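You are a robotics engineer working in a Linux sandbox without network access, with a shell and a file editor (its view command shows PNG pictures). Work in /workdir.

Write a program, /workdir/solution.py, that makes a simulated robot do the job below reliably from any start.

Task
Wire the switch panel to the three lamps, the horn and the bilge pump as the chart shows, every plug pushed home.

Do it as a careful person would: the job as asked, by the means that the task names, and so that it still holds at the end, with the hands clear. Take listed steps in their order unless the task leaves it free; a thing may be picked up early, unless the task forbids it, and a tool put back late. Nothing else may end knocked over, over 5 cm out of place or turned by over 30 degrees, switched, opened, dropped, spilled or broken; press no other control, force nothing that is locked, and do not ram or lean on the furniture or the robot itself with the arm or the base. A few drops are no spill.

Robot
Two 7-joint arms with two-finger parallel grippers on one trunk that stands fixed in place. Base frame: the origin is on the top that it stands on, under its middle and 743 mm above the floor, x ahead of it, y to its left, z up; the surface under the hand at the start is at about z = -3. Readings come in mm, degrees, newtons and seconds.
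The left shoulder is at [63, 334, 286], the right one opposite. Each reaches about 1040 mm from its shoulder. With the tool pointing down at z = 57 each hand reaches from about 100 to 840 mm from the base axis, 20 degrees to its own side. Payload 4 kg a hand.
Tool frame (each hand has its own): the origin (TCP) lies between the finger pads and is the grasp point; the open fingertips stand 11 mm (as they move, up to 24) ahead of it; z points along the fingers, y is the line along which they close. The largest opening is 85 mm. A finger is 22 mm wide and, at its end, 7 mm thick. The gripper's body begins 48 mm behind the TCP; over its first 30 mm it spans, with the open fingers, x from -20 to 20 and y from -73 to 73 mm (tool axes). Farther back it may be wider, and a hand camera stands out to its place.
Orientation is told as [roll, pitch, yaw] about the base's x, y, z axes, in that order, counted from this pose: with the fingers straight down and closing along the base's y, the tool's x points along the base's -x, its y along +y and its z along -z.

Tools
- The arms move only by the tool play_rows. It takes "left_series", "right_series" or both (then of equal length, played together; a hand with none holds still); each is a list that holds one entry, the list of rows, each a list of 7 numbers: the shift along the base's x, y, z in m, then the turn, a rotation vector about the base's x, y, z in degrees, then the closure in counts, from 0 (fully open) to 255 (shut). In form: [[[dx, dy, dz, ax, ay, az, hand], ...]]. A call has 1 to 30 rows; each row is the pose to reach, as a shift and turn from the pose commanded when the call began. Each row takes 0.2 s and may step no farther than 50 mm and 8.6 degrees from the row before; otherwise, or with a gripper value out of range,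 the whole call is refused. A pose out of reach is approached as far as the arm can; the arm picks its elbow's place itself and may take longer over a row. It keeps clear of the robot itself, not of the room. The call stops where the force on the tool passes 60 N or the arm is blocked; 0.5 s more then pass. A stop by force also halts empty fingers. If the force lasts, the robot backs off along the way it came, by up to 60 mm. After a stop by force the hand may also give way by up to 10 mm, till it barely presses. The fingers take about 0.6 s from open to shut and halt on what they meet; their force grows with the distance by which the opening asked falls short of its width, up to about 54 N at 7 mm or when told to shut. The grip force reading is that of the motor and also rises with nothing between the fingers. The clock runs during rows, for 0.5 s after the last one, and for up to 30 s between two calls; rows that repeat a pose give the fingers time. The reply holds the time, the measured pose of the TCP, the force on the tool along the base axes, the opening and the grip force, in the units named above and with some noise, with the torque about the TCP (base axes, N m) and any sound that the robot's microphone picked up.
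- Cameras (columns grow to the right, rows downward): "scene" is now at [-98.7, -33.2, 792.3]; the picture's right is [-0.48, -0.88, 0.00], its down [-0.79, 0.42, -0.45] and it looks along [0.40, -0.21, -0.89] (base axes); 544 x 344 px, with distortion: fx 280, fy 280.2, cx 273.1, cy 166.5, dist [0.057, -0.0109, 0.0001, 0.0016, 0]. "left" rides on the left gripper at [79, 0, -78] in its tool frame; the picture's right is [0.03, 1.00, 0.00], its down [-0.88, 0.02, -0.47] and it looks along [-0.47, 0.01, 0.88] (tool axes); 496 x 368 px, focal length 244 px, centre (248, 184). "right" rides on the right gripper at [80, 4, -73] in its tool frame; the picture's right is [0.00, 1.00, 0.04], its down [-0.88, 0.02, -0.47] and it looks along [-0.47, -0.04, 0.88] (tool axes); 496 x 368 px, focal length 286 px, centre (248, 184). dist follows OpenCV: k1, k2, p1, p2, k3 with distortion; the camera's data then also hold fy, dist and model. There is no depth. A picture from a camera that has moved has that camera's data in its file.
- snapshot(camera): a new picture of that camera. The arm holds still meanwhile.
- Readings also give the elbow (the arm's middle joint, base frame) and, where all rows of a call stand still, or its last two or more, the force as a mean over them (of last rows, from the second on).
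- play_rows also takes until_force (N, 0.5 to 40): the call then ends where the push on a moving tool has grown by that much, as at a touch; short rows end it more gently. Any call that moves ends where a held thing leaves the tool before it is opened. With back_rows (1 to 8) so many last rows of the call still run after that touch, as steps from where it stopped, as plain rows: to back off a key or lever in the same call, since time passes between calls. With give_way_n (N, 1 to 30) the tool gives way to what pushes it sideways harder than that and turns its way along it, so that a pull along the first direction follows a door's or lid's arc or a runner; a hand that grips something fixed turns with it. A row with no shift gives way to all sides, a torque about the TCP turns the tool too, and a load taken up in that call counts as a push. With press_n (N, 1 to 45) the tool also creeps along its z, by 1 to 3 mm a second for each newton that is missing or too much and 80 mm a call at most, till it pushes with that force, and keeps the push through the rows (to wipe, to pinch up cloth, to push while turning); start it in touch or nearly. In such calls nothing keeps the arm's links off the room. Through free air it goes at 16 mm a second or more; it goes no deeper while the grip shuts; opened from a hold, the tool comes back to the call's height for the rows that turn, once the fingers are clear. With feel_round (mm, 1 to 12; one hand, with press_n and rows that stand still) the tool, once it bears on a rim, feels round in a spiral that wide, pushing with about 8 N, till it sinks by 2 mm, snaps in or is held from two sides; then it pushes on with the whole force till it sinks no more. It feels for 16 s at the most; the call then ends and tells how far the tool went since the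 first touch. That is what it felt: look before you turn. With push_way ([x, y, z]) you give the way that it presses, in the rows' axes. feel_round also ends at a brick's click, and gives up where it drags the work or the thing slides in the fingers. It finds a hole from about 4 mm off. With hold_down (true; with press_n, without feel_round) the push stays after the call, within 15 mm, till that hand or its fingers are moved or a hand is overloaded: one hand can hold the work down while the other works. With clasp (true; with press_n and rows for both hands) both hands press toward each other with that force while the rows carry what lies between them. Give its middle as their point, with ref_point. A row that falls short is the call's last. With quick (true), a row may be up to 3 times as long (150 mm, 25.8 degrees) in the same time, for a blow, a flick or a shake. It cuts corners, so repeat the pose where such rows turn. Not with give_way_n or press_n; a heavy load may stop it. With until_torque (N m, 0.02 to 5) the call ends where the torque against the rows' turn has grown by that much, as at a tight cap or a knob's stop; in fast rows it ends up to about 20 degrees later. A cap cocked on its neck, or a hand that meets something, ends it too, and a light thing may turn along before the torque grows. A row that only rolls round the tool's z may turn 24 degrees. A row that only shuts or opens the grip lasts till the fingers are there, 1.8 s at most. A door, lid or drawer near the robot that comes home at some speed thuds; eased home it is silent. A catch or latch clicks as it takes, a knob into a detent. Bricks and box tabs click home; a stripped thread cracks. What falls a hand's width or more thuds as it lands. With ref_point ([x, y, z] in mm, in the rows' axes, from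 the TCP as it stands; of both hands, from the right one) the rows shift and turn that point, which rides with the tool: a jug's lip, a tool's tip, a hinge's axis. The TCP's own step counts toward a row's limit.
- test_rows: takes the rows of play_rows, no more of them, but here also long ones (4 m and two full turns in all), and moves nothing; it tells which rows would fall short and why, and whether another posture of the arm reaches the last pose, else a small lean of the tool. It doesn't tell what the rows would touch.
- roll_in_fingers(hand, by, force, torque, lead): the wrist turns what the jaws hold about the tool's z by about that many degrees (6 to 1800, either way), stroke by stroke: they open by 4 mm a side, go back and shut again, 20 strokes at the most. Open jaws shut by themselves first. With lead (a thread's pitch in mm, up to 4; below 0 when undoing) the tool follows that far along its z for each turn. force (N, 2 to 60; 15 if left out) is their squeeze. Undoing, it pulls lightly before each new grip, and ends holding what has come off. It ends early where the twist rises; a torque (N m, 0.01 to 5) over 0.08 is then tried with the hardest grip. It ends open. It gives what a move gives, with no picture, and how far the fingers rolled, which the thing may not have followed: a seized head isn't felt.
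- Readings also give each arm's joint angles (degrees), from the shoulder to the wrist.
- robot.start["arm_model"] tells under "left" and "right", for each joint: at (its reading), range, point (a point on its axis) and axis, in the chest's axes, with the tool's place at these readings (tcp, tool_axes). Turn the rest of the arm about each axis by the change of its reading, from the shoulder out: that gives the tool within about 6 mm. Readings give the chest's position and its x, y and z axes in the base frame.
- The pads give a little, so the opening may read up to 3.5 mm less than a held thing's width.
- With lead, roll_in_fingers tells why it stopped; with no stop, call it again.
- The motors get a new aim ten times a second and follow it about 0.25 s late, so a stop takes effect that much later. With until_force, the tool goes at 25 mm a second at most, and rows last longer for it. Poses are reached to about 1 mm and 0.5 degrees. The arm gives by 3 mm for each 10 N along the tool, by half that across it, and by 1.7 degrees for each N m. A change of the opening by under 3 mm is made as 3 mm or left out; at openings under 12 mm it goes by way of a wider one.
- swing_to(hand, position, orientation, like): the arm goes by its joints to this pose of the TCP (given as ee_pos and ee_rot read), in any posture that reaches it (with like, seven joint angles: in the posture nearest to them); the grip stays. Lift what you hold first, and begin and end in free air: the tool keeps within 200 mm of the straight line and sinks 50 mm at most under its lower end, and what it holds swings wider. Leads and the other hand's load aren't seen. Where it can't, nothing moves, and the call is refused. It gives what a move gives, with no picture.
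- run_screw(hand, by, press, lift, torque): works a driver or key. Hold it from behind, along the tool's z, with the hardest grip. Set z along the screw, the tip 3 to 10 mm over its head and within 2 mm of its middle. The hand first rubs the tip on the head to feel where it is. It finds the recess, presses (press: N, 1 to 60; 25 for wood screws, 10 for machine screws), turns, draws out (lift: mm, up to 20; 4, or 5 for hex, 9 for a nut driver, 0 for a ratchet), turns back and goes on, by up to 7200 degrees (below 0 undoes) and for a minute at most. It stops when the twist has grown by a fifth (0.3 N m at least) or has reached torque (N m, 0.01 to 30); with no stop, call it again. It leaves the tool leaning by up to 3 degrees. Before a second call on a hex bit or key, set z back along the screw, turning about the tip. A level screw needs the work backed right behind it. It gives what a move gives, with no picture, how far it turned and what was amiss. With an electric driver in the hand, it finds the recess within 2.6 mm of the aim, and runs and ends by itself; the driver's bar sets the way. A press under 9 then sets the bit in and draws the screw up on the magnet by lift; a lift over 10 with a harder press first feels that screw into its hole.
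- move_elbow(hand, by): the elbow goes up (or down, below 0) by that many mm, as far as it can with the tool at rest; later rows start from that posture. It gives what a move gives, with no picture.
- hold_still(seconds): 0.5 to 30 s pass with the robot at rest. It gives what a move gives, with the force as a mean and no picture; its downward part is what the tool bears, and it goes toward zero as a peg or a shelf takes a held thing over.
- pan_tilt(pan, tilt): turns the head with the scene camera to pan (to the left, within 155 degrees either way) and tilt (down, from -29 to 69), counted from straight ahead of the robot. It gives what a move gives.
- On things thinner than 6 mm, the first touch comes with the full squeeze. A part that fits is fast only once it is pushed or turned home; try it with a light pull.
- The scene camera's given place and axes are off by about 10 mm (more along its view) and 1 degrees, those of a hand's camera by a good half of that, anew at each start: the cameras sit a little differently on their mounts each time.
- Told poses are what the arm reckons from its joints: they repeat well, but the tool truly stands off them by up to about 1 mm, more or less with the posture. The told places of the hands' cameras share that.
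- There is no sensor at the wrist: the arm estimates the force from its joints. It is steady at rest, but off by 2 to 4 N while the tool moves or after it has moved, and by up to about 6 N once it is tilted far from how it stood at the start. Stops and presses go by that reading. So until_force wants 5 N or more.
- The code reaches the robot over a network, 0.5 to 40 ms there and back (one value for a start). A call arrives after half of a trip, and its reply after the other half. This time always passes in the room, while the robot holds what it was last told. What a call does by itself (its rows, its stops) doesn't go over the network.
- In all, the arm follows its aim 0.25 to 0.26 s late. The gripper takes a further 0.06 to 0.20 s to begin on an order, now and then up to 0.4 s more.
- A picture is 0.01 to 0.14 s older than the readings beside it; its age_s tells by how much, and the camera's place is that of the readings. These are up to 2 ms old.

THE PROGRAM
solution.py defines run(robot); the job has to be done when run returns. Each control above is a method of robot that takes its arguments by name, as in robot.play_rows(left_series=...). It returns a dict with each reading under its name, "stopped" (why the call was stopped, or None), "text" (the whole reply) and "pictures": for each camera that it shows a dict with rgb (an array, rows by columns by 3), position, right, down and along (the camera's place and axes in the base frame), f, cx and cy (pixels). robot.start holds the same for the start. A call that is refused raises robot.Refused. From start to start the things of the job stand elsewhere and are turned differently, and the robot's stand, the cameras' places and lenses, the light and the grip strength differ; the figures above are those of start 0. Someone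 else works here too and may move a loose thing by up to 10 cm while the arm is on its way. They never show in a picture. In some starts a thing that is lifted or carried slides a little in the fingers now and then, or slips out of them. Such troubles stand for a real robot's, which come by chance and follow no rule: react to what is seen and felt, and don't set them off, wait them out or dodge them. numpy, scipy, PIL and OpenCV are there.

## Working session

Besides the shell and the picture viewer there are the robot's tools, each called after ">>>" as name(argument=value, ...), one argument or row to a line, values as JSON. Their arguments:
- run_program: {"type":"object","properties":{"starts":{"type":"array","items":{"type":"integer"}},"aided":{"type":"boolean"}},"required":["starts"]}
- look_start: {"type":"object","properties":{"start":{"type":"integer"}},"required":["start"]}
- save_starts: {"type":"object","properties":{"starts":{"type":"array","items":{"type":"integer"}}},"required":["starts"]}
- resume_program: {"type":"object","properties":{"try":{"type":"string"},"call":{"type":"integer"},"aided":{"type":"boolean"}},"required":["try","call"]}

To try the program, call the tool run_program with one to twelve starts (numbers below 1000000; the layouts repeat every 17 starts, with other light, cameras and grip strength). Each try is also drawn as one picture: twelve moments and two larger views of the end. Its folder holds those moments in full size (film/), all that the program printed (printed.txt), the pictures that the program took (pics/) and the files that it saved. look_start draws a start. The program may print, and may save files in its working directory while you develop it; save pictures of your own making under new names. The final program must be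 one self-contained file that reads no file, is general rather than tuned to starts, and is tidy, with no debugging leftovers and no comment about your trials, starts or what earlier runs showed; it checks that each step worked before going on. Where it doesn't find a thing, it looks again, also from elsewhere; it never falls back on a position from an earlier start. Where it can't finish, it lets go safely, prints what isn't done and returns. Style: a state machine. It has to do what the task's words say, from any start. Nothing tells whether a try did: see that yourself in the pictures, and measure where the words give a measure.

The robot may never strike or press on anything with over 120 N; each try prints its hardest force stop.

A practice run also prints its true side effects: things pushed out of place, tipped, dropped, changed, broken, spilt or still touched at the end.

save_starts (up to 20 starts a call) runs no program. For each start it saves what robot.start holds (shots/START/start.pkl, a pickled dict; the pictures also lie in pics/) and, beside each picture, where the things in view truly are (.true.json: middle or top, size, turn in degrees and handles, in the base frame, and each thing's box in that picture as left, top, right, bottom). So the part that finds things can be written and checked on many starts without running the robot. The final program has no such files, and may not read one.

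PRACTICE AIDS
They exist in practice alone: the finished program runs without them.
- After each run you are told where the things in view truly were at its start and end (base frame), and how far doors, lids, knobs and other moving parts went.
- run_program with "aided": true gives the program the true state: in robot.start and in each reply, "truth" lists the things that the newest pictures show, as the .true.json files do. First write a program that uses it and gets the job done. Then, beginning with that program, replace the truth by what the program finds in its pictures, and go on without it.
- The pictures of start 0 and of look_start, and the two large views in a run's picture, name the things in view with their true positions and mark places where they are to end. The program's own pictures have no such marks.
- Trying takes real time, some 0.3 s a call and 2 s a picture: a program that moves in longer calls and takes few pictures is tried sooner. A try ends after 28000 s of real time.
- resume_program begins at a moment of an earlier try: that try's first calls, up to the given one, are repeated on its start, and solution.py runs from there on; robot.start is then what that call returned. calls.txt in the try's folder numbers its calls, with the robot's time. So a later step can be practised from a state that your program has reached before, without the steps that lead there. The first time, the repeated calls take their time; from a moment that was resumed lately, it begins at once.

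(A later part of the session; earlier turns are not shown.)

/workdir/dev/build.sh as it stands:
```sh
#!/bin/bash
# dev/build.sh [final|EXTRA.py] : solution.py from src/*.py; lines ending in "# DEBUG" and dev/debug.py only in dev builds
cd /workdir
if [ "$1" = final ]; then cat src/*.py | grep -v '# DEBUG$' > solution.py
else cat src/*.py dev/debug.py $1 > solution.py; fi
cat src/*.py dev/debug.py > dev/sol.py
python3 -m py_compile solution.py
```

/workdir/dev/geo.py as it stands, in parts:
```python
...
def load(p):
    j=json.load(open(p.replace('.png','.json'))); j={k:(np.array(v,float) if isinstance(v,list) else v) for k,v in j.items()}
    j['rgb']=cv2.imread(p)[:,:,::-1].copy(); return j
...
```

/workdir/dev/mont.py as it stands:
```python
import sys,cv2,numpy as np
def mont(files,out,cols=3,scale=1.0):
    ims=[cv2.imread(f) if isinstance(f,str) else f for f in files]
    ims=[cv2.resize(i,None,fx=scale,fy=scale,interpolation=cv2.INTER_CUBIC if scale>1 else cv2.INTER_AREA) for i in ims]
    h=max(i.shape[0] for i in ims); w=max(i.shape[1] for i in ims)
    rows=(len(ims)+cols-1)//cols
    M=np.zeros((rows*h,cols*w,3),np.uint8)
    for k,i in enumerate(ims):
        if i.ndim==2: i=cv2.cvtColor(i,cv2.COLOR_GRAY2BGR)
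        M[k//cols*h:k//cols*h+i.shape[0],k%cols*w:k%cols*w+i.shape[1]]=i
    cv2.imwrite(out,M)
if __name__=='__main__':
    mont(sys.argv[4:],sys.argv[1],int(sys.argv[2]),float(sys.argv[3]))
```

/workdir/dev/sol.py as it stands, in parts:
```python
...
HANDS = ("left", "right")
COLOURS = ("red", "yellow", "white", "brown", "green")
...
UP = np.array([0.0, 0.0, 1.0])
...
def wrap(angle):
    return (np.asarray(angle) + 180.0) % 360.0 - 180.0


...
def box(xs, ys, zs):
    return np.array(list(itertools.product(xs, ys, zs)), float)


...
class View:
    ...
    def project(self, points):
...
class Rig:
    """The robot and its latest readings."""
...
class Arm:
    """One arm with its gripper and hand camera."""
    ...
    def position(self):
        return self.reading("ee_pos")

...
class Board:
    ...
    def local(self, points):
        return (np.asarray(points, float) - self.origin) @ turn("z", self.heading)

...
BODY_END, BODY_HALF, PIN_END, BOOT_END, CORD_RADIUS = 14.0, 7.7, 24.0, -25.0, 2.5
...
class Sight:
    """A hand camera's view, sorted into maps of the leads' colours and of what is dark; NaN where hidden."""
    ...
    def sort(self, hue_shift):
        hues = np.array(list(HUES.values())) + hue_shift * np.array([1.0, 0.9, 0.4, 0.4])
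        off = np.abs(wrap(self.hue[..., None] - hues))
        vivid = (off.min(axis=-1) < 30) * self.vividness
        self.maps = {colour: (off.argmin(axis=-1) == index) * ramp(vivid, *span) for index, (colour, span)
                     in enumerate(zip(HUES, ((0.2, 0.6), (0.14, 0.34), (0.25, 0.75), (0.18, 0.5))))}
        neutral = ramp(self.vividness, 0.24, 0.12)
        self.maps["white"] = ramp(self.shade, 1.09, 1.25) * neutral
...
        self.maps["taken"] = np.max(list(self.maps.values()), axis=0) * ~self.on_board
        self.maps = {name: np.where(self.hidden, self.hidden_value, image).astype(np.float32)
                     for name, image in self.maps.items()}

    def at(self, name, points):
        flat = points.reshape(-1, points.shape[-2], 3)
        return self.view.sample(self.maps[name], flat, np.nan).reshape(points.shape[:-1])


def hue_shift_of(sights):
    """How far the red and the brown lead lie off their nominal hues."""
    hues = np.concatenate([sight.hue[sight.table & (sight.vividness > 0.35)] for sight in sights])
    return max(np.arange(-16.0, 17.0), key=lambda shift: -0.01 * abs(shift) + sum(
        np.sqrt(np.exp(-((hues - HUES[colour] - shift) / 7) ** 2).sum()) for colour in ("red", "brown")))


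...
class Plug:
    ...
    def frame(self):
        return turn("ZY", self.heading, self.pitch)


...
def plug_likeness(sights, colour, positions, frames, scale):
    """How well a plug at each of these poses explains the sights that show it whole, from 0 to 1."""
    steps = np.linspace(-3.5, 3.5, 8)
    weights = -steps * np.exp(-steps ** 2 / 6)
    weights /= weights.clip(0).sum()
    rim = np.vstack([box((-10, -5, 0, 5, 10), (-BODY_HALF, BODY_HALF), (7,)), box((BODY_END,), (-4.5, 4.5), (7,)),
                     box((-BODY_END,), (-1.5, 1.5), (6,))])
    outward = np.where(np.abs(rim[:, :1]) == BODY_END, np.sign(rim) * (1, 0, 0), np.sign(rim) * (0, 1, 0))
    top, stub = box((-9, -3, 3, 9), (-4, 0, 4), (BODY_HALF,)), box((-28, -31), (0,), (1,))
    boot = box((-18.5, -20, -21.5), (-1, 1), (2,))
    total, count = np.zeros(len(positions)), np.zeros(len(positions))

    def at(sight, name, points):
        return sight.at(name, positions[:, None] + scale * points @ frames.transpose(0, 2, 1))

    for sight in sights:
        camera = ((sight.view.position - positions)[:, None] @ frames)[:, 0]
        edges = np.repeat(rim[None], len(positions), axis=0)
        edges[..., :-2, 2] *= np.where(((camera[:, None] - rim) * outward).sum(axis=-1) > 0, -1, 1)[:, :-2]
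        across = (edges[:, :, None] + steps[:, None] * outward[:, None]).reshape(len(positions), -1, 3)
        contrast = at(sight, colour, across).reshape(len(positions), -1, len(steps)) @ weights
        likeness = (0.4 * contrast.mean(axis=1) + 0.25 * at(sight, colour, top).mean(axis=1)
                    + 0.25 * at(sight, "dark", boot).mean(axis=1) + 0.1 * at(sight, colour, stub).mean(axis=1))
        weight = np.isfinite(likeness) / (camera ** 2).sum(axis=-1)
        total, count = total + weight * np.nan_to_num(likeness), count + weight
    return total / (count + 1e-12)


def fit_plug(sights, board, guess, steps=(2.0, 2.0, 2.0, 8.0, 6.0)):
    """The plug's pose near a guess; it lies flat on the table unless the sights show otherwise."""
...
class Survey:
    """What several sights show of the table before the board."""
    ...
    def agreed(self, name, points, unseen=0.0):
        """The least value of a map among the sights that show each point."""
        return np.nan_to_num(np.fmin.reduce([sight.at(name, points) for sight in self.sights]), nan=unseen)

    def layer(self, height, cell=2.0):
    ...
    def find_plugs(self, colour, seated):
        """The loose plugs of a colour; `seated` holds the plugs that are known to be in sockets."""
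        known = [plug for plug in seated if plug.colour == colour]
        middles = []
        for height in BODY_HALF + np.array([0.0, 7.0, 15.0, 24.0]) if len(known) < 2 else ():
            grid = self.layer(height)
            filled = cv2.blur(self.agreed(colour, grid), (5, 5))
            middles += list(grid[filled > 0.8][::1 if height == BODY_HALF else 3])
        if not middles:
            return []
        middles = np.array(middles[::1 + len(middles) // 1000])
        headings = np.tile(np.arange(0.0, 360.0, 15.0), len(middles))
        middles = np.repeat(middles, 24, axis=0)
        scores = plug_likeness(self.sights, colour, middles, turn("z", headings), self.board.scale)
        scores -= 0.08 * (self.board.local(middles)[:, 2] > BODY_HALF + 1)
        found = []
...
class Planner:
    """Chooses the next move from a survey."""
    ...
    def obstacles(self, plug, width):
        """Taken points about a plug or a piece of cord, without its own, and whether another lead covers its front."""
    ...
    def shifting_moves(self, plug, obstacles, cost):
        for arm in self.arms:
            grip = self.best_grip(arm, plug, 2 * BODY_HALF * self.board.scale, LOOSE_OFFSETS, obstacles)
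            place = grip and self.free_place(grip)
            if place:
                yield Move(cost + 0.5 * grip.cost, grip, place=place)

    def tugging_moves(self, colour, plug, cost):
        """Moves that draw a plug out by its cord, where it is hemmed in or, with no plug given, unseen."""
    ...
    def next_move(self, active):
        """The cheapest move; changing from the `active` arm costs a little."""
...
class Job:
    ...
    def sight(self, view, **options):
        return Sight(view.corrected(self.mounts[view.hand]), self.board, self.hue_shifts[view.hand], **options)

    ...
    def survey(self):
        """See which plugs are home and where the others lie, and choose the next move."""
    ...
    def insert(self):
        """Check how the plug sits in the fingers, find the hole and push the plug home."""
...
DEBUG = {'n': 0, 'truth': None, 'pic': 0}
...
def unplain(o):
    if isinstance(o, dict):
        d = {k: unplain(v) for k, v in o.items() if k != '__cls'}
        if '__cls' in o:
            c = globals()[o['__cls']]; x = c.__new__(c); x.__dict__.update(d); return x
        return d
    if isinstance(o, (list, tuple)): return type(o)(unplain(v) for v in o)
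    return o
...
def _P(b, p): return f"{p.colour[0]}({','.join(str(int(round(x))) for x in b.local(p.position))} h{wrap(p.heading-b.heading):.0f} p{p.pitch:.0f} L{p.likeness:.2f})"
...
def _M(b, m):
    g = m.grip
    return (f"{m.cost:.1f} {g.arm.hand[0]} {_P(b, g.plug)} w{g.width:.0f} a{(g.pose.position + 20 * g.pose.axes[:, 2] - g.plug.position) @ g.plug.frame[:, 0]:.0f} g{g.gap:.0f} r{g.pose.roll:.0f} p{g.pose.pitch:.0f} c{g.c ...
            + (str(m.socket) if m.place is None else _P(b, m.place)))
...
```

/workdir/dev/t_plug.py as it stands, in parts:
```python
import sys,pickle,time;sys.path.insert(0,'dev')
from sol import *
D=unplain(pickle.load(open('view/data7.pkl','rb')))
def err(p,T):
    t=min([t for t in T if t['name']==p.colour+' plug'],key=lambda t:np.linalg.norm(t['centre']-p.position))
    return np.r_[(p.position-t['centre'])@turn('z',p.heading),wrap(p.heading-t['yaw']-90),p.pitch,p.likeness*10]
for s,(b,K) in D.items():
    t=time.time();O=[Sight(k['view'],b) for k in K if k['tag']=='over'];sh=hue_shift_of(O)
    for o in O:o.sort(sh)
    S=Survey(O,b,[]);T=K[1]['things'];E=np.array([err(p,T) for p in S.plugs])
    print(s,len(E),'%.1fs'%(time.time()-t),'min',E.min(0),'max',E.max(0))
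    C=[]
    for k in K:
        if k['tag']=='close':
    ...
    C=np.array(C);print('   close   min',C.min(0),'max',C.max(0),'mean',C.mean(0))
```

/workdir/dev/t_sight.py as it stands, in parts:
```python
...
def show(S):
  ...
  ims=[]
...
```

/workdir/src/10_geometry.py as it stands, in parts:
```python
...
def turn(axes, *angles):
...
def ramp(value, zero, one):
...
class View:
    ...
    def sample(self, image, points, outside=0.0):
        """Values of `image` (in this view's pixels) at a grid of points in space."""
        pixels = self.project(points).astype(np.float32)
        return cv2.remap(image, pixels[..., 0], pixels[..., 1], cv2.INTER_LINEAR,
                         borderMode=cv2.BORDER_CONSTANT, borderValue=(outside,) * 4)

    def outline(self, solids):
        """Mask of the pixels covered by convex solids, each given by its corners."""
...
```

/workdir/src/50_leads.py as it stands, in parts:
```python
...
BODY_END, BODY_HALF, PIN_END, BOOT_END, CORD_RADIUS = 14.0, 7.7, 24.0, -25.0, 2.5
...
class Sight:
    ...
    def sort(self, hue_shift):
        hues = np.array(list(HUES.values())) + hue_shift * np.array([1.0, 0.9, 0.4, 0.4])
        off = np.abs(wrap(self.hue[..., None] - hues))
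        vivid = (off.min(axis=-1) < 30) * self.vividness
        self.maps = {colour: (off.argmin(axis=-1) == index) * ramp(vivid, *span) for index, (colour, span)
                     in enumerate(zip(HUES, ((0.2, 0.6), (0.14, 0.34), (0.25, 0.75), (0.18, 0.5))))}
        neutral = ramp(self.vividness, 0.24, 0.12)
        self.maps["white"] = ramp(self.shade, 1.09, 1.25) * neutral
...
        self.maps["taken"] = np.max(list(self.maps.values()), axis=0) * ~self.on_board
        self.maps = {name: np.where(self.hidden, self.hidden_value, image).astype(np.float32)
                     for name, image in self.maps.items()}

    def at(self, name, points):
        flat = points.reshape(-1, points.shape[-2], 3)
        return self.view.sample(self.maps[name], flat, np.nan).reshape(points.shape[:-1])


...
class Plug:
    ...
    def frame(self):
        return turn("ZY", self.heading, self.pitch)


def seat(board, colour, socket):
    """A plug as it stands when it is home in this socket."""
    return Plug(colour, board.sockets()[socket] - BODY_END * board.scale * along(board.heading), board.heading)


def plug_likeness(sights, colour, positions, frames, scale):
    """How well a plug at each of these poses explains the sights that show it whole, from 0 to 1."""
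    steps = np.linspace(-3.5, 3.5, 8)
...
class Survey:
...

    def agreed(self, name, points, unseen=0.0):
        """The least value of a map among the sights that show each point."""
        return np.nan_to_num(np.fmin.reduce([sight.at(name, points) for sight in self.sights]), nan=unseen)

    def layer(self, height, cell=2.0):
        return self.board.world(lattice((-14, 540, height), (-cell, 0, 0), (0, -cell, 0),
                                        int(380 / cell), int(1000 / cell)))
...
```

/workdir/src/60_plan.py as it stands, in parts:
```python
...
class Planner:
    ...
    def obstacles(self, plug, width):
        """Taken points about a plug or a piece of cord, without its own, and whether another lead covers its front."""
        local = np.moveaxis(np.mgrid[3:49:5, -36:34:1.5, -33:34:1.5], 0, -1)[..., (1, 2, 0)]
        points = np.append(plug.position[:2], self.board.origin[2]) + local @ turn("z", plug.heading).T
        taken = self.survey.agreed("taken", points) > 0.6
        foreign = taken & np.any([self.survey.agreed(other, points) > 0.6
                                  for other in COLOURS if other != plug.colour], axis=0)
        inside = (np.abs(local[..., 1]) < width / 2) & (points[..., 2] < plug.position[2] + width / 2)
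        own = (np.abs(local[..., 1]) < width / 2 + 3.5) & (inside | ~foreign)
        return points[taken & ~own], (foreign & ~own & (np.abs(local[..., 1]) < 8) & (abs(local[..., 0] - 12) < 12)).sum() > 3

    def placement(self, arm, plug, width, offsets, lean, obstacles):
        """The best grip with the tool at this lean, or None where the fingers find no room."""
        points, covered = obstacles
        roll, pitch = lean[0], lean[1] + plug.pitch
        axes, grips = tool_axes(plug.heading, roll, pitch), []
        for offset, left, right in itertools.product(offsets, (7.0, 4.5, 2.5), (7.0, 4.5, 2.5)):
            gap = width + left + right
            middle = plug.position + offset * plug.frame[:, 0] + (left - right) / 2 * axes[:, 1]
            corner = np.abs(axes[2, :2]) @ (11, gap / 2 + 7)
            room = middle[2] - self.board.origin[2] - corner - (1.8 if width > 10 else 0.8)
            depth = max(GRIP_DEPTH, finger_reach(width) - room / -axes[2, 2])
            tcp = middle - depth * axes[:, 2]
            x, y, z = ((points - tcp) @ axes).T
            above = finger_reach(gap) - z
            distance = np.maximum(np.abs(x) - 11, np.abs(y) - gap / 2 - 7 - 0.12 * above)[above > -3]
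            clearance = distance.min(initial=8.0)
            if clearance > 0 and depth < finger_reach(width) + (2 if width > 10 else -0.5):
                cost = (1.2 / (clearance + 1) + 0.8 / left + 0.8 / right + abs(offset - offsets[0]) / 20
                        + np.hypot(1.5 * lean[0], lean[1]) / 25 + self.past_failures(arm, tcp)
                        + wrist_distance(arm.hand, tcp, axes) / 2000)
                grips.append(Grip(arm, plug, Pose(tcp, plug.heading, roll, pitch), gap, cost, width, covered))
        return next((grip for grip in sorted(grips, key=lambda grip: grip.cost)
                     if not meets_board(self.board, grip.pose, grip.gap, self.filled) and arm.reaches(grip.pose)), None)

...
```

```bash
cd /workdir && wc -l src/*; cat > dev/t_p2.py <<'E'
import sys,pickle,time;sys.path.insert(0,'dev')
from sol import *
from mont import mont
from t_sight import show
D=unplain(pickle.load(open('view/data7.pkl','rb')));ims=[]
for s in (3,6,1003):
    b,K=D[s];O=[Sight(k['view'],b) for k in K if k['tag']=='over'];sh=hue_shift_of(O)
    for o in O:o.sort(sh)
    S=Survey(O,b,[])
    for t in K[1]['things']:
        if 'plug' in t['name'] and not any(np.linalg.norm(t['centre']-p.position)<5 and abs(wrap(p.heading-t['yaw']-90))<20 for p in S.plugs):
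            p=Plug(t['name'].split()[0],np.array(t['centre']),t['yaw']+90);print(s,t,fit_plug(O,b,p),[q for q in S.plugs if q.colour==p.colour])
            for o in O:
                L=plug_likeness([o],p.colour,p.position[None],p.frame[None],b.scale)[0];x,y=o.view.project(p.position).astype(int);print(L,x,y)
                if 0<x<496:
                    for im in (o.view.rgb[...,::-1],show(o)):ims.append(im[max(y-40,0):y+40,max(x-40,0):x+40])
mont(ims,'view/a.png',8,3)
E
python3 dev/t_p2.py
```

```text
   22 src/00_head.py
  132 src/10_geometry.py
  298 src/20_arm.py
  115 src/30_board.py
   70 src/35_sockets.py
   98 src/40_chart.py
  164 src/50_leads.py
  256 src/60_plan.py
  329 src/70_job.py
 1484 total
3 {'name': 'white plug', 'centre': [270.0, -137.0, 0.0], 'size': [16.0, 16.0, 51.0], 'yaw': -87.0, 'tilt': 90, 'foot_top_z': [-8.0, 8.0]} Plug(colour='white', position=array([ 269.3, -137. ,   -0.5]), heading=np.float64(3.0), pitch=np.float64(0.0), likeness=np.float64(0.7684579923992153)) [Plug(colour='white', position=array([ 255.8, -214.3,   -0.4]), heading=np.float64(4.0), pitch=np.float64(0.0), likeness=np.float64(0.8116942827494188))]
0.793874482537419 199 157
0.6605531245560575 24 170
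0.7511184230311598 391 148
6 {'name': 'white plug', 'centre': [340.0, -167.0, 0.0], 'size': [16.0, 16.0, 51.0], 'yaw': -99.0, 'tilt': 90, 'foot_top_z': [-8.0, 8.0]} Plug(colour='white', position=array([ 339.7, -167.2,   -0.5]), heading=np.float64(-9.0), pitch=np.float64(0.0), likeness=np.float64(0.839114986479999)) [Plug(colour='white', position=array([ 254.8, -255.4,   -0.2]), heading=np.float64(315.0), pitch=np.float64(0.75), likeness=np.float64(0.8188143551507139))]
0.9004991731656915 227 222
0.7604012208570138 51 223
0.802265183962865 429 170
1003 {'name': 'brown plug', 'centre': [293.0, -360.0, 5.0], 'size': [15.0, 15.0, 48.0], 'yaw': -95.0, 'tilt': 90, 'foot_top_z': [-3.0, 12.0]} Plug(colour='brown', position=array([ 293.5, -359.8,    5.5]), heading=np.float64(-5.0), pitch=np.float64(0.0), likeness=np.float64(0.8920114373374719)) [Plug(colour='brown', position=array([ 294.8, -359.9,    5.5]), heading=np.float64(169.0), pitch=np.float64(0.0), likeness=np.float64(0.9019702335710706)), Plug(colour='brown', position=array([ 333.8, -364.8,    5.5]), heading=np.float64(19.0), pitch=np.float64(0.0), likeness=np.float64(0.8914703849961977))]
0.8257325941639955 28 134
0.0 -194 149
0.930744409509852 258 121
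```

View /workdir/view/a.png

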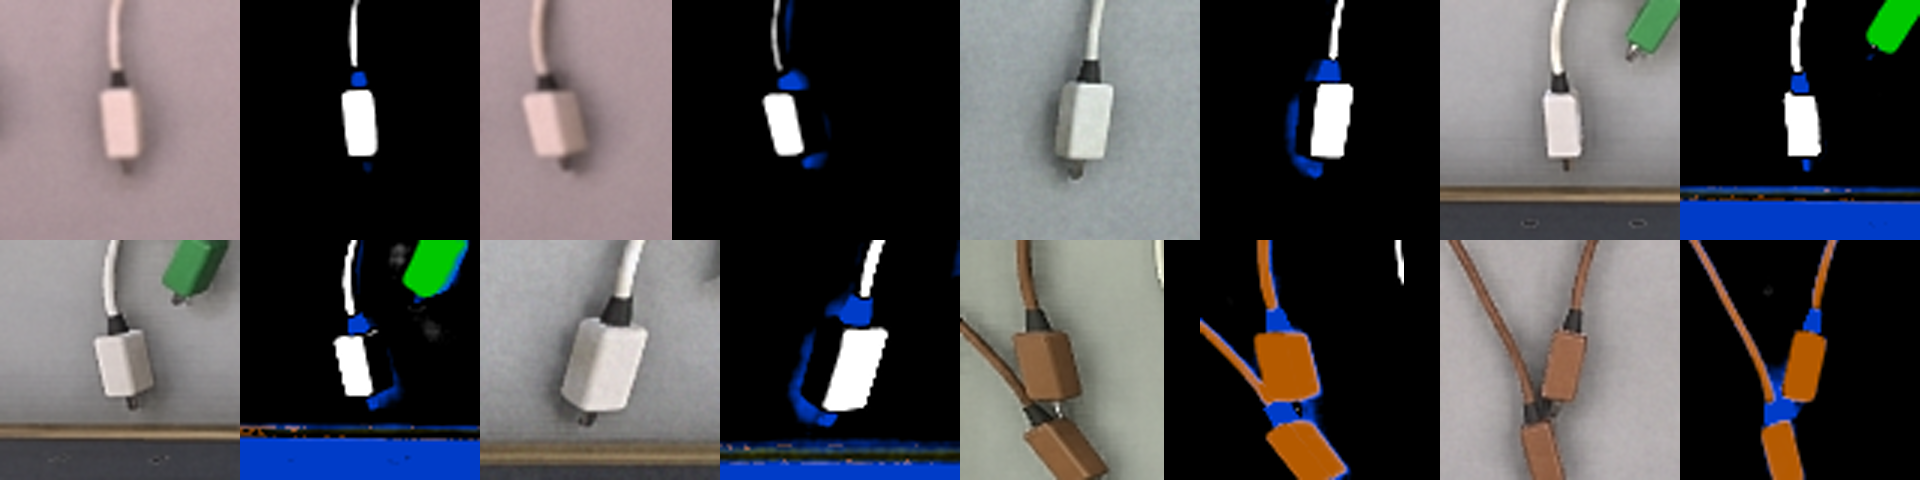

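```bash
cd /workdir && python3 - <<'E'
p='src/50_leads.py';s=open(p).read()
s=s.replace("box((-28, -31), (0,), (1,))","box((-28, -32), (-6.5, 0, 6.5), (1,))")
s=s.replace("""        edges[..., :-2, 2] *= np.where(((camera[:, None] - rim) * outward).sum(axis=-1) > 0, -1, 1)[:, :-2]
""","""        if colour != "white":  # Only the top of a white plug stands out from the table.
            edges[:, :-2, 2] *= np.where(((camera[:, None] - rim) * outward).sum(axis=-1) > 0, -1, 1)[:, :-2]
""")
s=s.replace("""        likeness = (0.4 * contrast.mean(axis=1) + 0.25 * at(sight, colour, top).mean(axis=1)
                    + 0.25 * at(sight, "dark", boot).mean(axis=1) + 0.1 * at(sight, colour, stub).mean(axis=1))
""","""        cord = at(sight, colour, stub).reshape(-1, 2, 3).mean(axis=1)
        likeness = (0.4 * contrast.mean(axis=1) + 0.25 * at(sight, colour, top).mean(axis=1)
                    + 0.25 * at(sight, "dark", boot).mean(axis=1) + 0.1 * (cord.max(axis=1) - 2 * cord.min(axis=1)))
""")
s=s.replace("""        self.maps["taken"] = np.max(list(self.maps.values()), axis=0) * ~self.on_board
""","""        taken = np.max([*self.maps.values(), cv2.dilate(self.maps["white"], np.ones((3, 3), np.uint8))], axis=0)
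        self.maps["taken"] = np.where(self.on_board, np.nan, taken)
""")
s=s.replace('''        """The least value of a map among the sights that show each point."""
        return np.nan_to_num(np.fmin.reduce([sight.at(name, points) for sight in self.sights]), nan=unseen)
''','''        """The least value of a map among the nearer sights that show each point."""
        values = np.array([sight.at(name, points) for sight in self.sights])
        away = np.array([np.linalg.norm((points - sight.view.position)[..., :2], axis=-1) for sight in self.sights])
        values[away > np.where(np.isnan(values), np.inf, away).min(axis=0) + 190] = np.nan
        return np.nan_to_num(np.fmin.reduce(values), nan=unseen)
''')
s=s.replace("""            filled = cv2.blur(self.agreed(colour, grid), (5, 5))
            middles += list(grid[filled > 0.8]""","""            filled = cv2.blur(self.agreed(colour, grid + (BODY_HALF - 1) * UP), (5, 5))
            middles += list(grid[filled > 0.7]""")
s=s.replace("np.array([0.0, 7.0, 15.0, 24.0])","np.array([0.0, 7.0, 15.0, 22.0, 29.0])")
open(p,'w').write(s)
E
dev/build.sh; python3 dev/t_plug.py | grep -v close
cat > dev/t_plan0.py <<'E'
import sys,pickle,time;sys.path.insert(0,'dev')
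from sol import *
import sol
from types import SimpleNamespace as NS
D=unplain(pickle.load(open('view/data7.pkl','rb')))
W={c:(i,i+5) for i,c in enumerate(COLOURS)}
for s,(b,K) in D.items():
    rig=Rig(NS(start=pickle.load(open(f'shots/{s}/start.pkl','rb'))));arms=[Arm(rig,h) for h in HANDS];arms=[a for a in arms if b.local(a.shoulder)[0]<0]
    O=[Sight(k['view'],b) for k in K if k['tag']=='over'];sh=hue_shift_of(O)
    for o in O:o.sort(sh)
    S=Survey(O,b,[]);t=time.time();P=Planner(S,arms,W,{},[]);m=P.next_move(arms[0]);print(s,'%.1fs'%(time.time()-t),sol._M(b,m))
    for p in S.plugs:
        M=[m for m in DEBUG['moves'] if m.grip.plug is p]
        if not M or min(m.grip.cost for m in M)>1.6:
            print('    ',sol._M(b,min(M,key=lambda m:m.grip.cost)) if M else 'none '+sol._P(b,p))
            for m in list(P.shifting_moves(p,P.obstacles(p,15.4),0))[:1]+sorted(P.tugging_moves(p.colour,p,0),key=lambda m:m.cost)[:1]:print('        ',sol._M(b,m))
E
python3 dev/t_plan0.py
```

```text
3 10 2.0s min [-1.6 -0.7 -0.4 -2.  -1.5  8.2] max [0.9 0.6 0.1 1.  0.  9.4]
4 10 2.1s min [-2.7 -0.1  0.6 -1.   0.   8.3] max [ 0.4  0.9 19.1  2.   0.   9.2]
5 10 2.3s min [-0.6  0.2 -0.3 -1.   0.   8.3] max [0.5 1.7 0.9 1.  0.  9. ]
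6 10 2.4s min [-1.9 -0.6 -0.5 -3.  -1.5  8.6] max [0.2 0.8 0.  1.  0.  9.5]
8 10 2.2s min [-1.1 -0.3 -0.2 -3.   0.   8.3] max [1.2 1.5 0.3 2.  0.  8.9]
10 10 2.3s min [-10.2  -2.   -0.3  -1.   -3.    8.6] max [-0.6  0.1 22.7  1.   0.   9.2]
14 10 2.4s min [-2.   0.2 -1.6 -2.  -1.5  8.1] max [ 1.2  1.2 -0.1  2.   0.8  9. ]
1003 10 2.5s min [-0.5 -1.  -0.5 -2.  -1.5  8.2] max [0.9 0.9 0.5 2.  0.  9.3]
3 0.4s 2.2 r g(-48,59,8 h-14 p0 L0.85) w16 a-4 g25 r0 p0 c1.2 -> 9
     none w(-136,-43,8 h1 p0 L0.89)
         0.8 l w(-136,-43,8 h1 p0 L0.89) w16 a-19 g30 r0 p0 c1.6 -> w(-118,-12,8 h1 p0 L0.00)
         0.6 l w(-175,-44,2 h0 p0 L0.00) w7 a0 g21 r0 p0 c0.6 -> w(-240,-45,2 h0 p0 L0.00)
     none g(-28,96,8 h-16 p-1 L0.85)
         1.4 r g(-107,72,2 h-8 p0 L0.00) w7 a0 g21 r0 p0 c0.6 -> g(-171,84,2 h-8 p0 L0.00)
4 0.3s 4.1 l y(-83,302,7 h-5 p0 L0.83) w15 a-4 g27 r0 p-5 c1.2 -> 1
     none r(-96,126,8 h-31 p0 L0.88)
         2.6 l r(-238,182,2 h-50 p0 L0.00) w7 a0 g21 r0 p0 c0.7 -> r(-277,234,2 h-50 p0 L0.00)
     none r(-92,263,7 h3 p0 L0.87)
         0.9 l r(-92,263,7 h3 p0 L0.87) w15 a14 g29 r0 p5 c1.9 -> r(-86,228,8 h3 p0 L0.00)
         0.7 l r(-133,262,2 h-2 p0 L0.00) w7 a0 g21 r0 p0 c0.7 -> r(-198,257,2 h-2 p0 L0.00)
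     none b(-103,-276,8 h-5 p0 L0.91)
         0.7 l b(-103,-276,8 h-5 p0 L0.91) w15 a-19 g29 r0 p0 c1.4 -> b(-118,-316,8 h-5 p0 L0.00)
         1.5 l b(-143,-212,2 h-22 p0 L0.00) w7 a0 g21 r0 p0 c0.5 -> b(-206,-195,2 h-22 p0 L0.00)
5 0.4s 4.0 l y(-45,232,8 h2 p0 L0.83) w15 a-4 g29 r0 p0 c0.5 -> 6
     none r(-134,129,8 h32 p0 L0.89)
         0.7 l r(-169,106,3 h37 p0 L0.00) w7 a0 g21 r0 p0 c0.6 -> r(-229,82,3 h37 p0 L0.00)
     none r(-152,188,8 h21 p0 L0.88)
         1.2 l r(-231,165,3 h9 p0 L0.00) w7 a0 g21 r0 p0 c0.5 -> r(-290,138,3 h9 p0 L0.00)
     none b(-117,-283,8 h-11 p0 L0.90)
         1.1 r b(-117,-283,8 h-11 p0 L0.90) w15 a14 g25 r0 p5 c2.1 -> b(-134,-316,8 h-11 p0 L0.00)
         1.2 r b(-156,-234,3 h-38 p0 L0.00) w7 a0 g21 r0 p0 c0.5 -> b(-216,-209,3 h-38 p0 L0.00)
     none b(-99,-257,8 h-17 p0 L0.85)
         1.1 l b(-99,-257,8 h-17 p0 L0.85) w15 a8 g25 r-4 p0 c2.1 -> b(-94,-220,8 h-17 p0 L0.00)
         0.9 r b(-152,-237,3 h-36 p0 L0.00) w7 a-0 g18 r0 p0 c0.6 -> b(-210,-208,3 h-36 p0 L0.00)
     none g(-101,48,8 h24 p0 L0.86)
         0.9 l g(-101,48,8 h24 p0 L0.86) w15 a14 g29 r0 p5 c1.7 -> g(-102,84,8 h24 p0 L0.00)
         1.2 r g(-165,23,3 h14 p0 L0.00) w7 a-0 g18 r0 p0 c0.7 -> g(-227,5,3 h14 p0 L0.00)
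6 0.5s 0.6 l r(-117,129,8 h35 p0 L0.91) w16 a-4 g30 r0 p0 c0.6 -> 0
     none r(-110,185,8 h3 p-2 L0.89)
         0.9 l r(-110,185,8 h3 p-2 L0.89) w16 a14 g30 r0 p4 c1.8 -> r(-166,228,8 h3 p0 L0.00)
         0.6 l r(-149,182,2 h1 p0 L0.00) w7 a0 g21 r0 p0 c0.5 -> r(-214,179,2 h1 p0 L0.00)
     none b(-101,-212,8 h72 p-1 L0.89)
     none g(-128,47,8 h-58 p0 L0.88)
         1.3 r g(-165,122,2 h-47 p0 L0.00) w7 a0 g21 r0 p0 c0.5 -> g(-215,163,2 h-47 p0 L0.00)
8 0.4s 1.7 l y(-35,271,8 h-6 p0 L0.84) w15 a-12 g29 r0 p-5 c1.2 -> 1
     none r(-85,120,8 h20 p0 L0.88)
         0.8 l r(-85,120,8 h20 p0 L0.88) w15 a-19 g27 r0 p-5 c1.6 -> r(-198,28,8 h20 p0 L0.00)
         0.6 l r(-124,105,2 h21 p0 L0.00) w7 a0 g21 r0 p0 c0.6 -> r(-187,91,2 h21 p0 L0.00)
     none r(-74,160,8 h-1 p0 L0.88)
         0.8 l r(-74,160,8 h-1 p0 L0.88) w15 a14 g29 r0 p0 c1.6 -> r(-86,196,8 h-1 p0 L0.00)
         0.7 l r(-128,163,2 h-13 p0 L0.00) w7 a0 g21 r0 p0 c0.5 -> r(-193,164,2 h-13 p0 L0.00)
     none b(-42,-284,8 h36 p0 L0.87)
         2.2 l b(-151,-269,2 h29 p0 L0.00) w7 a0 g21 r0 p0 c0.8 -> b(-215,-279,2 h29 p0 L0.00)
     none b(-111,-209,8 h70 p0 L0.89)
         1.3 l b(-156,-272,2 h28 p0 L0.00) w7 a0 g21 r0 p0 c0.7 -> b(-206,-313,2 h28 p0 L0.00)
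     none g(-29,-80,8 h-8 p0 L0.83)
         0.7 l g(-29,-80,8 h-8 p0 L0.83) w15 a-19 g29 r0 p0 c1.5 -> g(-86,-108,8 h-8 p0 L0.00)
         0.6 r g(-69,-72,2 h-21 p0 L0.00) w7 a0 g21 r0 p0 c0.6 -> g(-134,-66,2 h-21 p0 L0.00)
10 0.4s 2.5 l r(-126,171,8 h-41 p0 L0.90) w16 a-4 g30 r0 p0 c0.6 -> 5
     none r(-157,141,9 h-36 p0 L0.90)
         0.6 l r(-189,165,2 h-31 p0 L0.00) w7 a0 g21 r0 p0 c0.6 -> r(-249,192,2 h-31 p0 L0.00)
     none w(-60,-18,8 h-4 p0 L0.92)
         0.9 l w(-60,-18,8 h-4 p0 L0.92) w16 a14 g30 r0 p5 c1.8 -> w(-86,-52,8 h-4 p0 L0.00)
         0.7 r w(-103,-15,2 h-9 p0 L0.00) w7 a0 g21 r0 p0 c0.6 -> w(-168,-12,2 h-9 p0 L0.00)
14 0.3s 1.3 l r(-65,130,9 h16 p0 L0.87) w16 a0 g30 r0 p0 c1.0 -> 0
     none r(-95,158,8 h32 p-1 L0.87)
         1.0 l r(-95,158,8 h32 p-1 L0.87) w16 a14 g30 r0 p4 c2.0 -> r(-174,172,8 h32 p0 L0.00)
         1.4 l r(-112,100,2 h84 p0 L0.00) w7 a0 g21 r0 p0 c0.7 -> r(-173,76,2 h84 p0 L0.00)
     none w(-91,-39,8 h45 p0 L0.90)
         0.6 l w(-120,-67,2 h39 p0 L0.00) w7 a0 g21 r0 p0 c0.6 -> w(-176,-100,2 h39 p0 L0.00)
     none w(-51,-92,8 h46 p-2 L0.85)
         0.7 l w(-51,-92,8 h46 p-2 L0.85) w16 a8 g30 r0 p-6 c1.5 -> w(-182,-52,8 h45 p0 L0.00)
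         0.6 l w(-79,-120,2 h47 p0 L0.00) w7 a0 g21 r0 p0 c0.6 -> w(-135,-154,2 h47 p0 L0.00)
1003 0.4s 3.3 l b(-121,-222,8 h-4 p0 L0.89) w15 a-12 g25 r-4 p-5 c2.4 -> 3
     none r(-86,217,8 h-19 p0 L0.85)
         1.3 l r(-86,217,8 h-19 p0 L0.85) w15 a14 g29 r0 p0 c2.5 -> r(-94,252,8 h-19 p0 L0.00)
         1.9 l r(-196,192,2 h22 p0 L0.00) w7 a0 g21 r0 p0 c0.6 -> r(-259,206,2 h22 p0 L0.00)
     none r(-111,207,8 h-16 p-1 L0.84)
         1.5 l r(-198,191,2 h21 p0 L0.00) w7 a0 g21 r0 p0 c0.5 -> r(-262,203,2 h21 p0 L0.00)
     none y(-84,335,8 h44 p0 L0.82)
         1.4 l y(-142,269,2 h56 p0 L0.00) w7 a0 g21 r0 p0 c0.6 -> y(-197,233,2 h56 p0 L0.00)
     none y(-108,350,8 h21 p0 L0.83)
         1.0 r y(-108,350,8 h21 p0 L0.83) w15 a-19 g29 r0 p-5 c1.9 -> y(-110,388,8 h21 p0 L0.00)
         0.7 r y(-146,337,2 h16 p0 L0.00) w7 a0 g21 r0 p0 c0.6 -> y(-203,306,2 h16 p0 L0.00)
     none w(-75,-21,8 h41 p0 L0.90)
         0.7 l w(-75,-21,8 h41 p0 L0.90) w15 a-19 g29 r0 p0 c1.5 -> w(-126,-12,8 h41 p0 L0.00)
         0.5 r w(-107,-47,2 h34 p0 L0.00) w7 a0 g21 r0 p0 c0.5 -> w(-165,-77,2 h34 p0 L0.00)
     7.4 l b(-121,-222,8 h-4 p0 L0.89) w15 a-12 g25 r-4 p-5 c2.4 -> 8
         1.0 l b(-121,-222,8 h-4 p0 L0.89) w15 a-15 g25 r-4 p-5 c2.1 -> b(-102,-188,8 h-4 p0 L0.00)
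         0.7 l b(-161,-219,2 h-10 p0 L0.00) w7 a0 g21 r0 p0 c0.7 -> b(-222,-200,2 h-10 p0 L0.00)
```

```bash
cd /workdir && python3 - <<'E'
p='src/50_leads.py';s=open(p).read()
s=s.replace("""        self.maps["dark"] = ramp(self.shade, 0.7, 0.48) * ramp(self.vividness, 0.5, 0.25)
        taken = np.max([*self.maps.values(), cv2.dilate(self.maps["white"], np.ones((3, 3), np.uint8))], axis=0)
        self.maps["taken"] = np.where(self.on_board, np.nan, taken)
""","""        taken = np.max([*self.maps.values(), 2 * cv2.blur(self.maps["white"] ** 2, (3, 3))], axis=0)
        self.maps["taken"] = np.where(self.on_board, np.nan, taken)
        self.maps["dark"] = ramp(self.shade, 0.7, 0.48) * ramp(self.vividness, 0.5, 0.25)
""")
s=s.replace('''unseen=0.0):
        """The least value of a map among the nearer sights that show each point."""
        values = np.array([sight.at(name, points) for sight in self.sights])
        away = np.array([np.linalg.norm((points - sight.view.position)[..., :2], axis=-1) for sight in self.sights])
        values[away > np.where(np.isnan(values), np.inf, away).min(axis=0) + 190] = np.nan
''','''unseen=0.0, without=()):
        """The least value of a map among the nearer sights that show each point clear of the solids `without`."""
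        values = np.array([sight.at(name, points) for sight in self.sights])
        away = np.array([np.linalg.norm((points - sight.view.position)[..., :2], axis=-1) for sight in self.sights])
        values[away > np.where(np.isnan(values), np.inf, away).min(axis=0) + 190] = np.nan
        for sight, value in zip(self.sights, values) if len(without) else ():
            value[sight.view.sample(sight.view.outline(without).astype(np.float32), points) > 0.5] = np.nan
''')
s=s.replace('''        flat = points.reshape(-1, points.shape[-2], 3)
        return self.view.sample(self.maps[name], flat, np.nan).reshape(points.shape[:-1])
''','''        return self.view.sample(self.maps[name], points, np.nan)
''')
s=s.replace('''        return turn("ZY", self.heading, self.pitch)
''','''        return turn("ZY", self.heading, self.pitch)

    def world(self, points):
        return self.position + points @ self.frame.T

    def surface(self):
        """Points on the body's edges and along the boot and the pin."""
        body = box(np.linspace(-BODY_END, BODY_END, 9), (-BODY_HALF, BODY_HALF), (-BODY_HALF, BODY_HALF))
        return self.world(np.vstack([body, box(np.linspace(BOOT_END, PIN_END, 13), (-3, 3), (0,))]))
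''')
open(p,'w').write(s)
p='src/10_geometry.py';s=open(p).read()
s=s.replace('''        pixels = self.project(points).astype(np.float32)
        return cv2.remap(image, pixels[..., 0], pixels[..., 1], cv2.INTER_LINEAR,
                         borderMode=cv2.BORDER_CONSTANT, borderValue=(outside,) * 4)
''','''        pixels = self.project(points).astype(np.float32).reshape(-1, points.shape[-2], 2)
        values = cv2.remap(image, pixels[..., 0], pixels[..., 1], cv2.INTER_LINEAR,
                           borderMode=cv2.BORDER_CONSTANT, borderValue=(outside,) * 4)
        return values.reshape(points.shape[:-1] + image.shape[2:])
''')
open(p,'w').write(s)
p='src/60_plan.py';s=open(p).read()
a=s.index("        taken = self.survey.agreed(\"taken\", points) > 0.6");b=s.index("    def placement")
s=s[:a]+'''        half = width / 2 + 3
        own = [plug.world(box((-18, 18), (-half, half), (-half, half))), plug.world(box((-36, 28), (-6, 6), (-6, 6)))]
        taken = [points[self.survey.agreed("taken", points, without=own) > 0.6]]
        taken += [other.surface() for other in self.survey.plugs if other is not plug]
        over = points[3:][(np.abs(local[3:, ..., :2] - (12, 0)) < (12, 6)).all(axis=-1)][None]
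        covering = sum((self.survey.agreed(other, over) > 0.8).sum() for other in COLOURS if other != plug.colour)
        return np.vstack(taken), covering > 5

'''+s[b:]
open(p,'w').write(s)
E
dev/build.sh; python3 dev/t_plan0.py
```

```text
3 0.4s 2.2 r g(-48,59,8 h-14 p0 L0.85) w16 a-4 g25 r0 p0 c1.2 -> 9
     none g(-28,96,8 h-16 p-1 L0.85)
         1.4 r g(-107,72,2 h-8 p0 L0.00) w7 a0 g21 r0 p0 c0.6 -> g(-171,84,2 h-8 p0 L0.00)
4 0.2s 2.2 l r(-96,126,8 h-31 p0 L0.88) w15 a-4 g29 r0 p0 c0.6 -> 0
     none r(-92,263,7 h3 p0 L0.87)
         2.4 l r(-158,156,2 h-14 p0 L0.00) w7 a0 g21 r0 p0 c0.6 -> r(-223,154,2 h-14 p0 L0.00)
     none g(-128,55,8 h28 p0 L0.91)
         0.9 l g(-183,30,2 h14 p0 L0.00) w7 a0 g21 r0 p0 c0.6 -> g(-245,9,2 h14 p0 L0.00)
5 0.3s 4.0 l y(-45,232,8 h2 p0 L0.83) w15 a-4 g29 r0 p0 c0.5 -> 6
     none r(-134,129,8 h32 p0 L0.89)
         0.7 l r(-169,106,3 h37 p0 L0.00) w7 a0 g21 r0 p0 c0.6 -> r(-229,82,3 h37 p0 L0.00)
     none r(-152,188,8 h21 p0 L0.88)
         1.2 l r(-231,165,3 h9 p0 L0.00) w7 a0 g21 r0 p0 c0.5 -> r(-290,138,3 h9 p0 L0.00)
     none b(-99,-257,8 h-17 p0 L0.85)
         1.1 l b(-99,-257,8 h-17 p0 L0.85) w15 a8 g25 r-4 p0 c2.1 -> b(-94,-220,8 h-17 p0 L0.00)
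         0.9 r b(-152,-237,3 h-36 p0 L0.00) w7 a-0 g18 r0 p0 c0.6 -> b(-210,-208,3 h-36 p0 L0.00)
6 0.4s 0.9 l r(-117,129,8 h35 p0 L0.91) w16 a0 g30 r0 p0 c0.9 -> 0
     none r(-110,185,8 h3 p-2 L0.89)
         0.9 l r(-110,185,8 h3 p-2 L0.89) w16 a14 g30 r0 p-2 c1.7 -> r(-166,228,8 h3 p0 L0.00)
         0.7 l r(-149,182,2 h1 p0 L0.00) w7 a0 g21 r0 p0 c0.7 -> r(-214,179,2 h1 p0 L0.00)
     none g(-128,47,8 h-58 p0 L0.88)
         1.2 r g(-191,81,2 h3 p0 L0.00) w7 a0 g21 r0 p0 c0.5 -> g(-242,122,2 h3 p0 L0.00)
8 0.3s 1.1 l y(-35,271,8 h-6 p0 L0.84) w15 a-4 g29 r0 p0 c0.5 -> 1
     none r(-85,120,8 h20 p0 L0.88)
         0.8 l r(-85,120,8 h20 p0 L0.88) w15 a-19 g29 r0 p-5 c1.6 -> r(-198,28,8 h20 p0 L0.00)
         1.5 l r(-137,166,2 h-16 p0 L0.00) w7 a0 g21 r0 p0 c0.5 -> r(-200,151,2 h-16 p0 L0.00)
     none r(-74,160,8 h-1 p0 L0.88)
         0.7 l r(-74,160,8 h-1 p0 L0.88) w15 a8 g29 r0 p0 c1.5 -> r(-86,196,8 h-1 p0 L0.00)
         0.9 l r(-128,163,2 h-13 p0 L0.00) w7 a0 g18 r0 p0 c0.7 -> r(-193,164,2 h-13 p0 L0.00)
10 1.0s 5.7 l y(-54,284,8 h17 p0 L0.86) w16 a8 g30 r0 p0 c1.5 -> y(-118,356,8 h17 p0 L0.00)
     none r(-126,171,8 h-41 p0 L0.90)
         1.4 l r(-208,175,2 h-26 p0 L0.00) w7 a0 g21 r0 p0 c0.5 -> r(-265,205,2 h-26 p0 L0.00)
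     none r(-157,141,9 h-36 p0 L0.90)
         0.7 l r(-200,171,2 h-27 p0 L0.00) w7 a0 g21 r0 p0 c0.5 -> r(-259,198,2 h-27 p0 L0.00)
     6.2 r w(-60,-18,8 h-4 p0 L0.92) w16 a14 g30 r0 p5 c2.4 -> w(-86,-52,8 h-4 p0 L0.00)
         1.2 l w(-60,-18,8 h-4 p0 L0.92) w16 a14 g30 r0 p5 c2.4 -> w(-86,-52,8 h-4 p0 L0.00)
         0.6 r w(-103,-15,2 h-9 p0 L0.00) w7 a0 g21 r0 p0 c0.6 -> w(-168,-12,2 h-9 p0 L0.00)
     none b(-48,-283,9 h-28 p-3 L0.92)
         1.2 l b(-110,-257,2 h-13 p0 L0.00) w7 a0 g21 r0 p0 c0.7 -> b(-164,-222,2 h-13 p0 L0.00)
     none g(-51,37,8 h-8 p0 L0.91)
         1.0 r g(-118,42,2 h6 p0 L0.00) w7 a0 g21 r0 p0 c0.6 -> g(-183,48,2 h6 p0 L0.00)
14 0.2s 1.4 l r(-65,130,9 h16 p0 L0.87) w16 a0 g30 r0 p0 c1.1 -> 0
     none r(-95,158,8 h32 p-1 L0.87)
         1.0 l r(-142,131,2 h22 p0 L0.00) w7 a0 g21 r0 p0 c0.7 -> r(-202,107,2 h22 p0 L0.00)
     none w(-91,-39,8 h45 p0 L0.90)
         0.7 l w(-120,-67,2 h39 p0 L0.00) w7 a0 g21 r0 p0 c0.7 -> w(-176,-100,2 h39 p0 L0.00)
1003 0.3s 3.3 l b(-121,-222,8 h-4 p0 L0.89) w15 a-12 g25 r-4 p-5 c2.4 -> 3
     none r(-86,217,8 h-19 p0 L0.85)
         2.2 l r(-209,188,2 h9 p0 L0.00) w7 a0 g21 r0 p0 c0.6 -> r(-272,203,2 h9 p0 L0.00)
     none r(-111,207,8 h-16 p-1 L0.84)
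         1.7 l r(-211,188,2 h7 p0 L0.00) w7 a0 g21 r0 p0 c0.5 -> r(-275,200,2 h7 p0 L0.00)
     none y(-84,335,8 h44 p0 L0.82)
         1.1 l y(-84,335,8 h44 p0 L0.82) w15 a-19 g25 r0 p-5 c2.2 -> y(-86,276,8 h44 p0 L0.00)
         0.8 l y(-125,295,2 h53 p0 L0.00) w7 a0 g21 r0 p0 c0.5 -> y(-177,256,2 h53 p0 L0.00)
     none y(-108,350,8 h21 p0 L0.83)
         0.9 l y(-108,350,8 h21 p0 L0.83) w15 a-19 g25 r0 p0 c1.8 -> y(-86,396,8 h21 p0 L0.00)
         0.8 r y(-146,337,2 h16 p0 L0.00) w7 a0 g21 r0 p0 c0.8 -> y(-203,306,2 h16 p0 L0.00)
     none w(-36,-96,8 h22 p0 L0.93)
         0.3 l w(-36,-96,8 h22 p0 L0.93) w15 a-4 g29 r0 p0 c0.7 cov -> w(-126,-12,8 h22 p0 L0.00)
         0.7 r w(-72,-111,2 h27 p0 L0.00) w7 a0 g21 r0 p0 c0.7 -> w(-135,-128,2 h27 p0 L0.00)
     7.4 l b(-121,-222,8 h-4 p0 L0.89) w15 a-12 g25 r-4 p-5 c2.4 -> 8
         1.0 l b(-121,-222,8 h-4 p0 L0.89) w15 a-15 g25 r-4 p-5 c2.1 -> b(-102,-188,8 h-4 p0 L0.00)
         0.9 l b(-161,-219,2 h-10 p0 L0.00) w7 a0 g21 r0 p0 c0.9 -> b(-222,-200,2 h-10 p0 L0.00)
     none g(-38,118,8 h10 p-2 L0.82)
         0.3 l g(-38,118,8 h10 p-2 L0.82) w15 a-4 g29 r0 p-2 c0.6 cov -> g(-86,156,8 h10 p0 L0.00)
         0.7 r g(-78,111,2 h1 p0 L0.00) w7 a0 g21 r0 p0 c0.7 -> g(-142,104,2 h1 p0 L0.00)
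     none g(-40,34,7 h-4 p0 L0.82)
         0.3 l g(-40,34,7 h-4 p0 L0.82) w15 a-4 g29 r0 p0 c0.6 cov -> g(-126,-12,8 h-4 p0 L0.00)
         0.6 r g(-81,37,2 h1 p0 L0.00) w7 a0 g21 r0 p0 c0.6 -> g(-146,40,2 h1 p0 L0.00)
```

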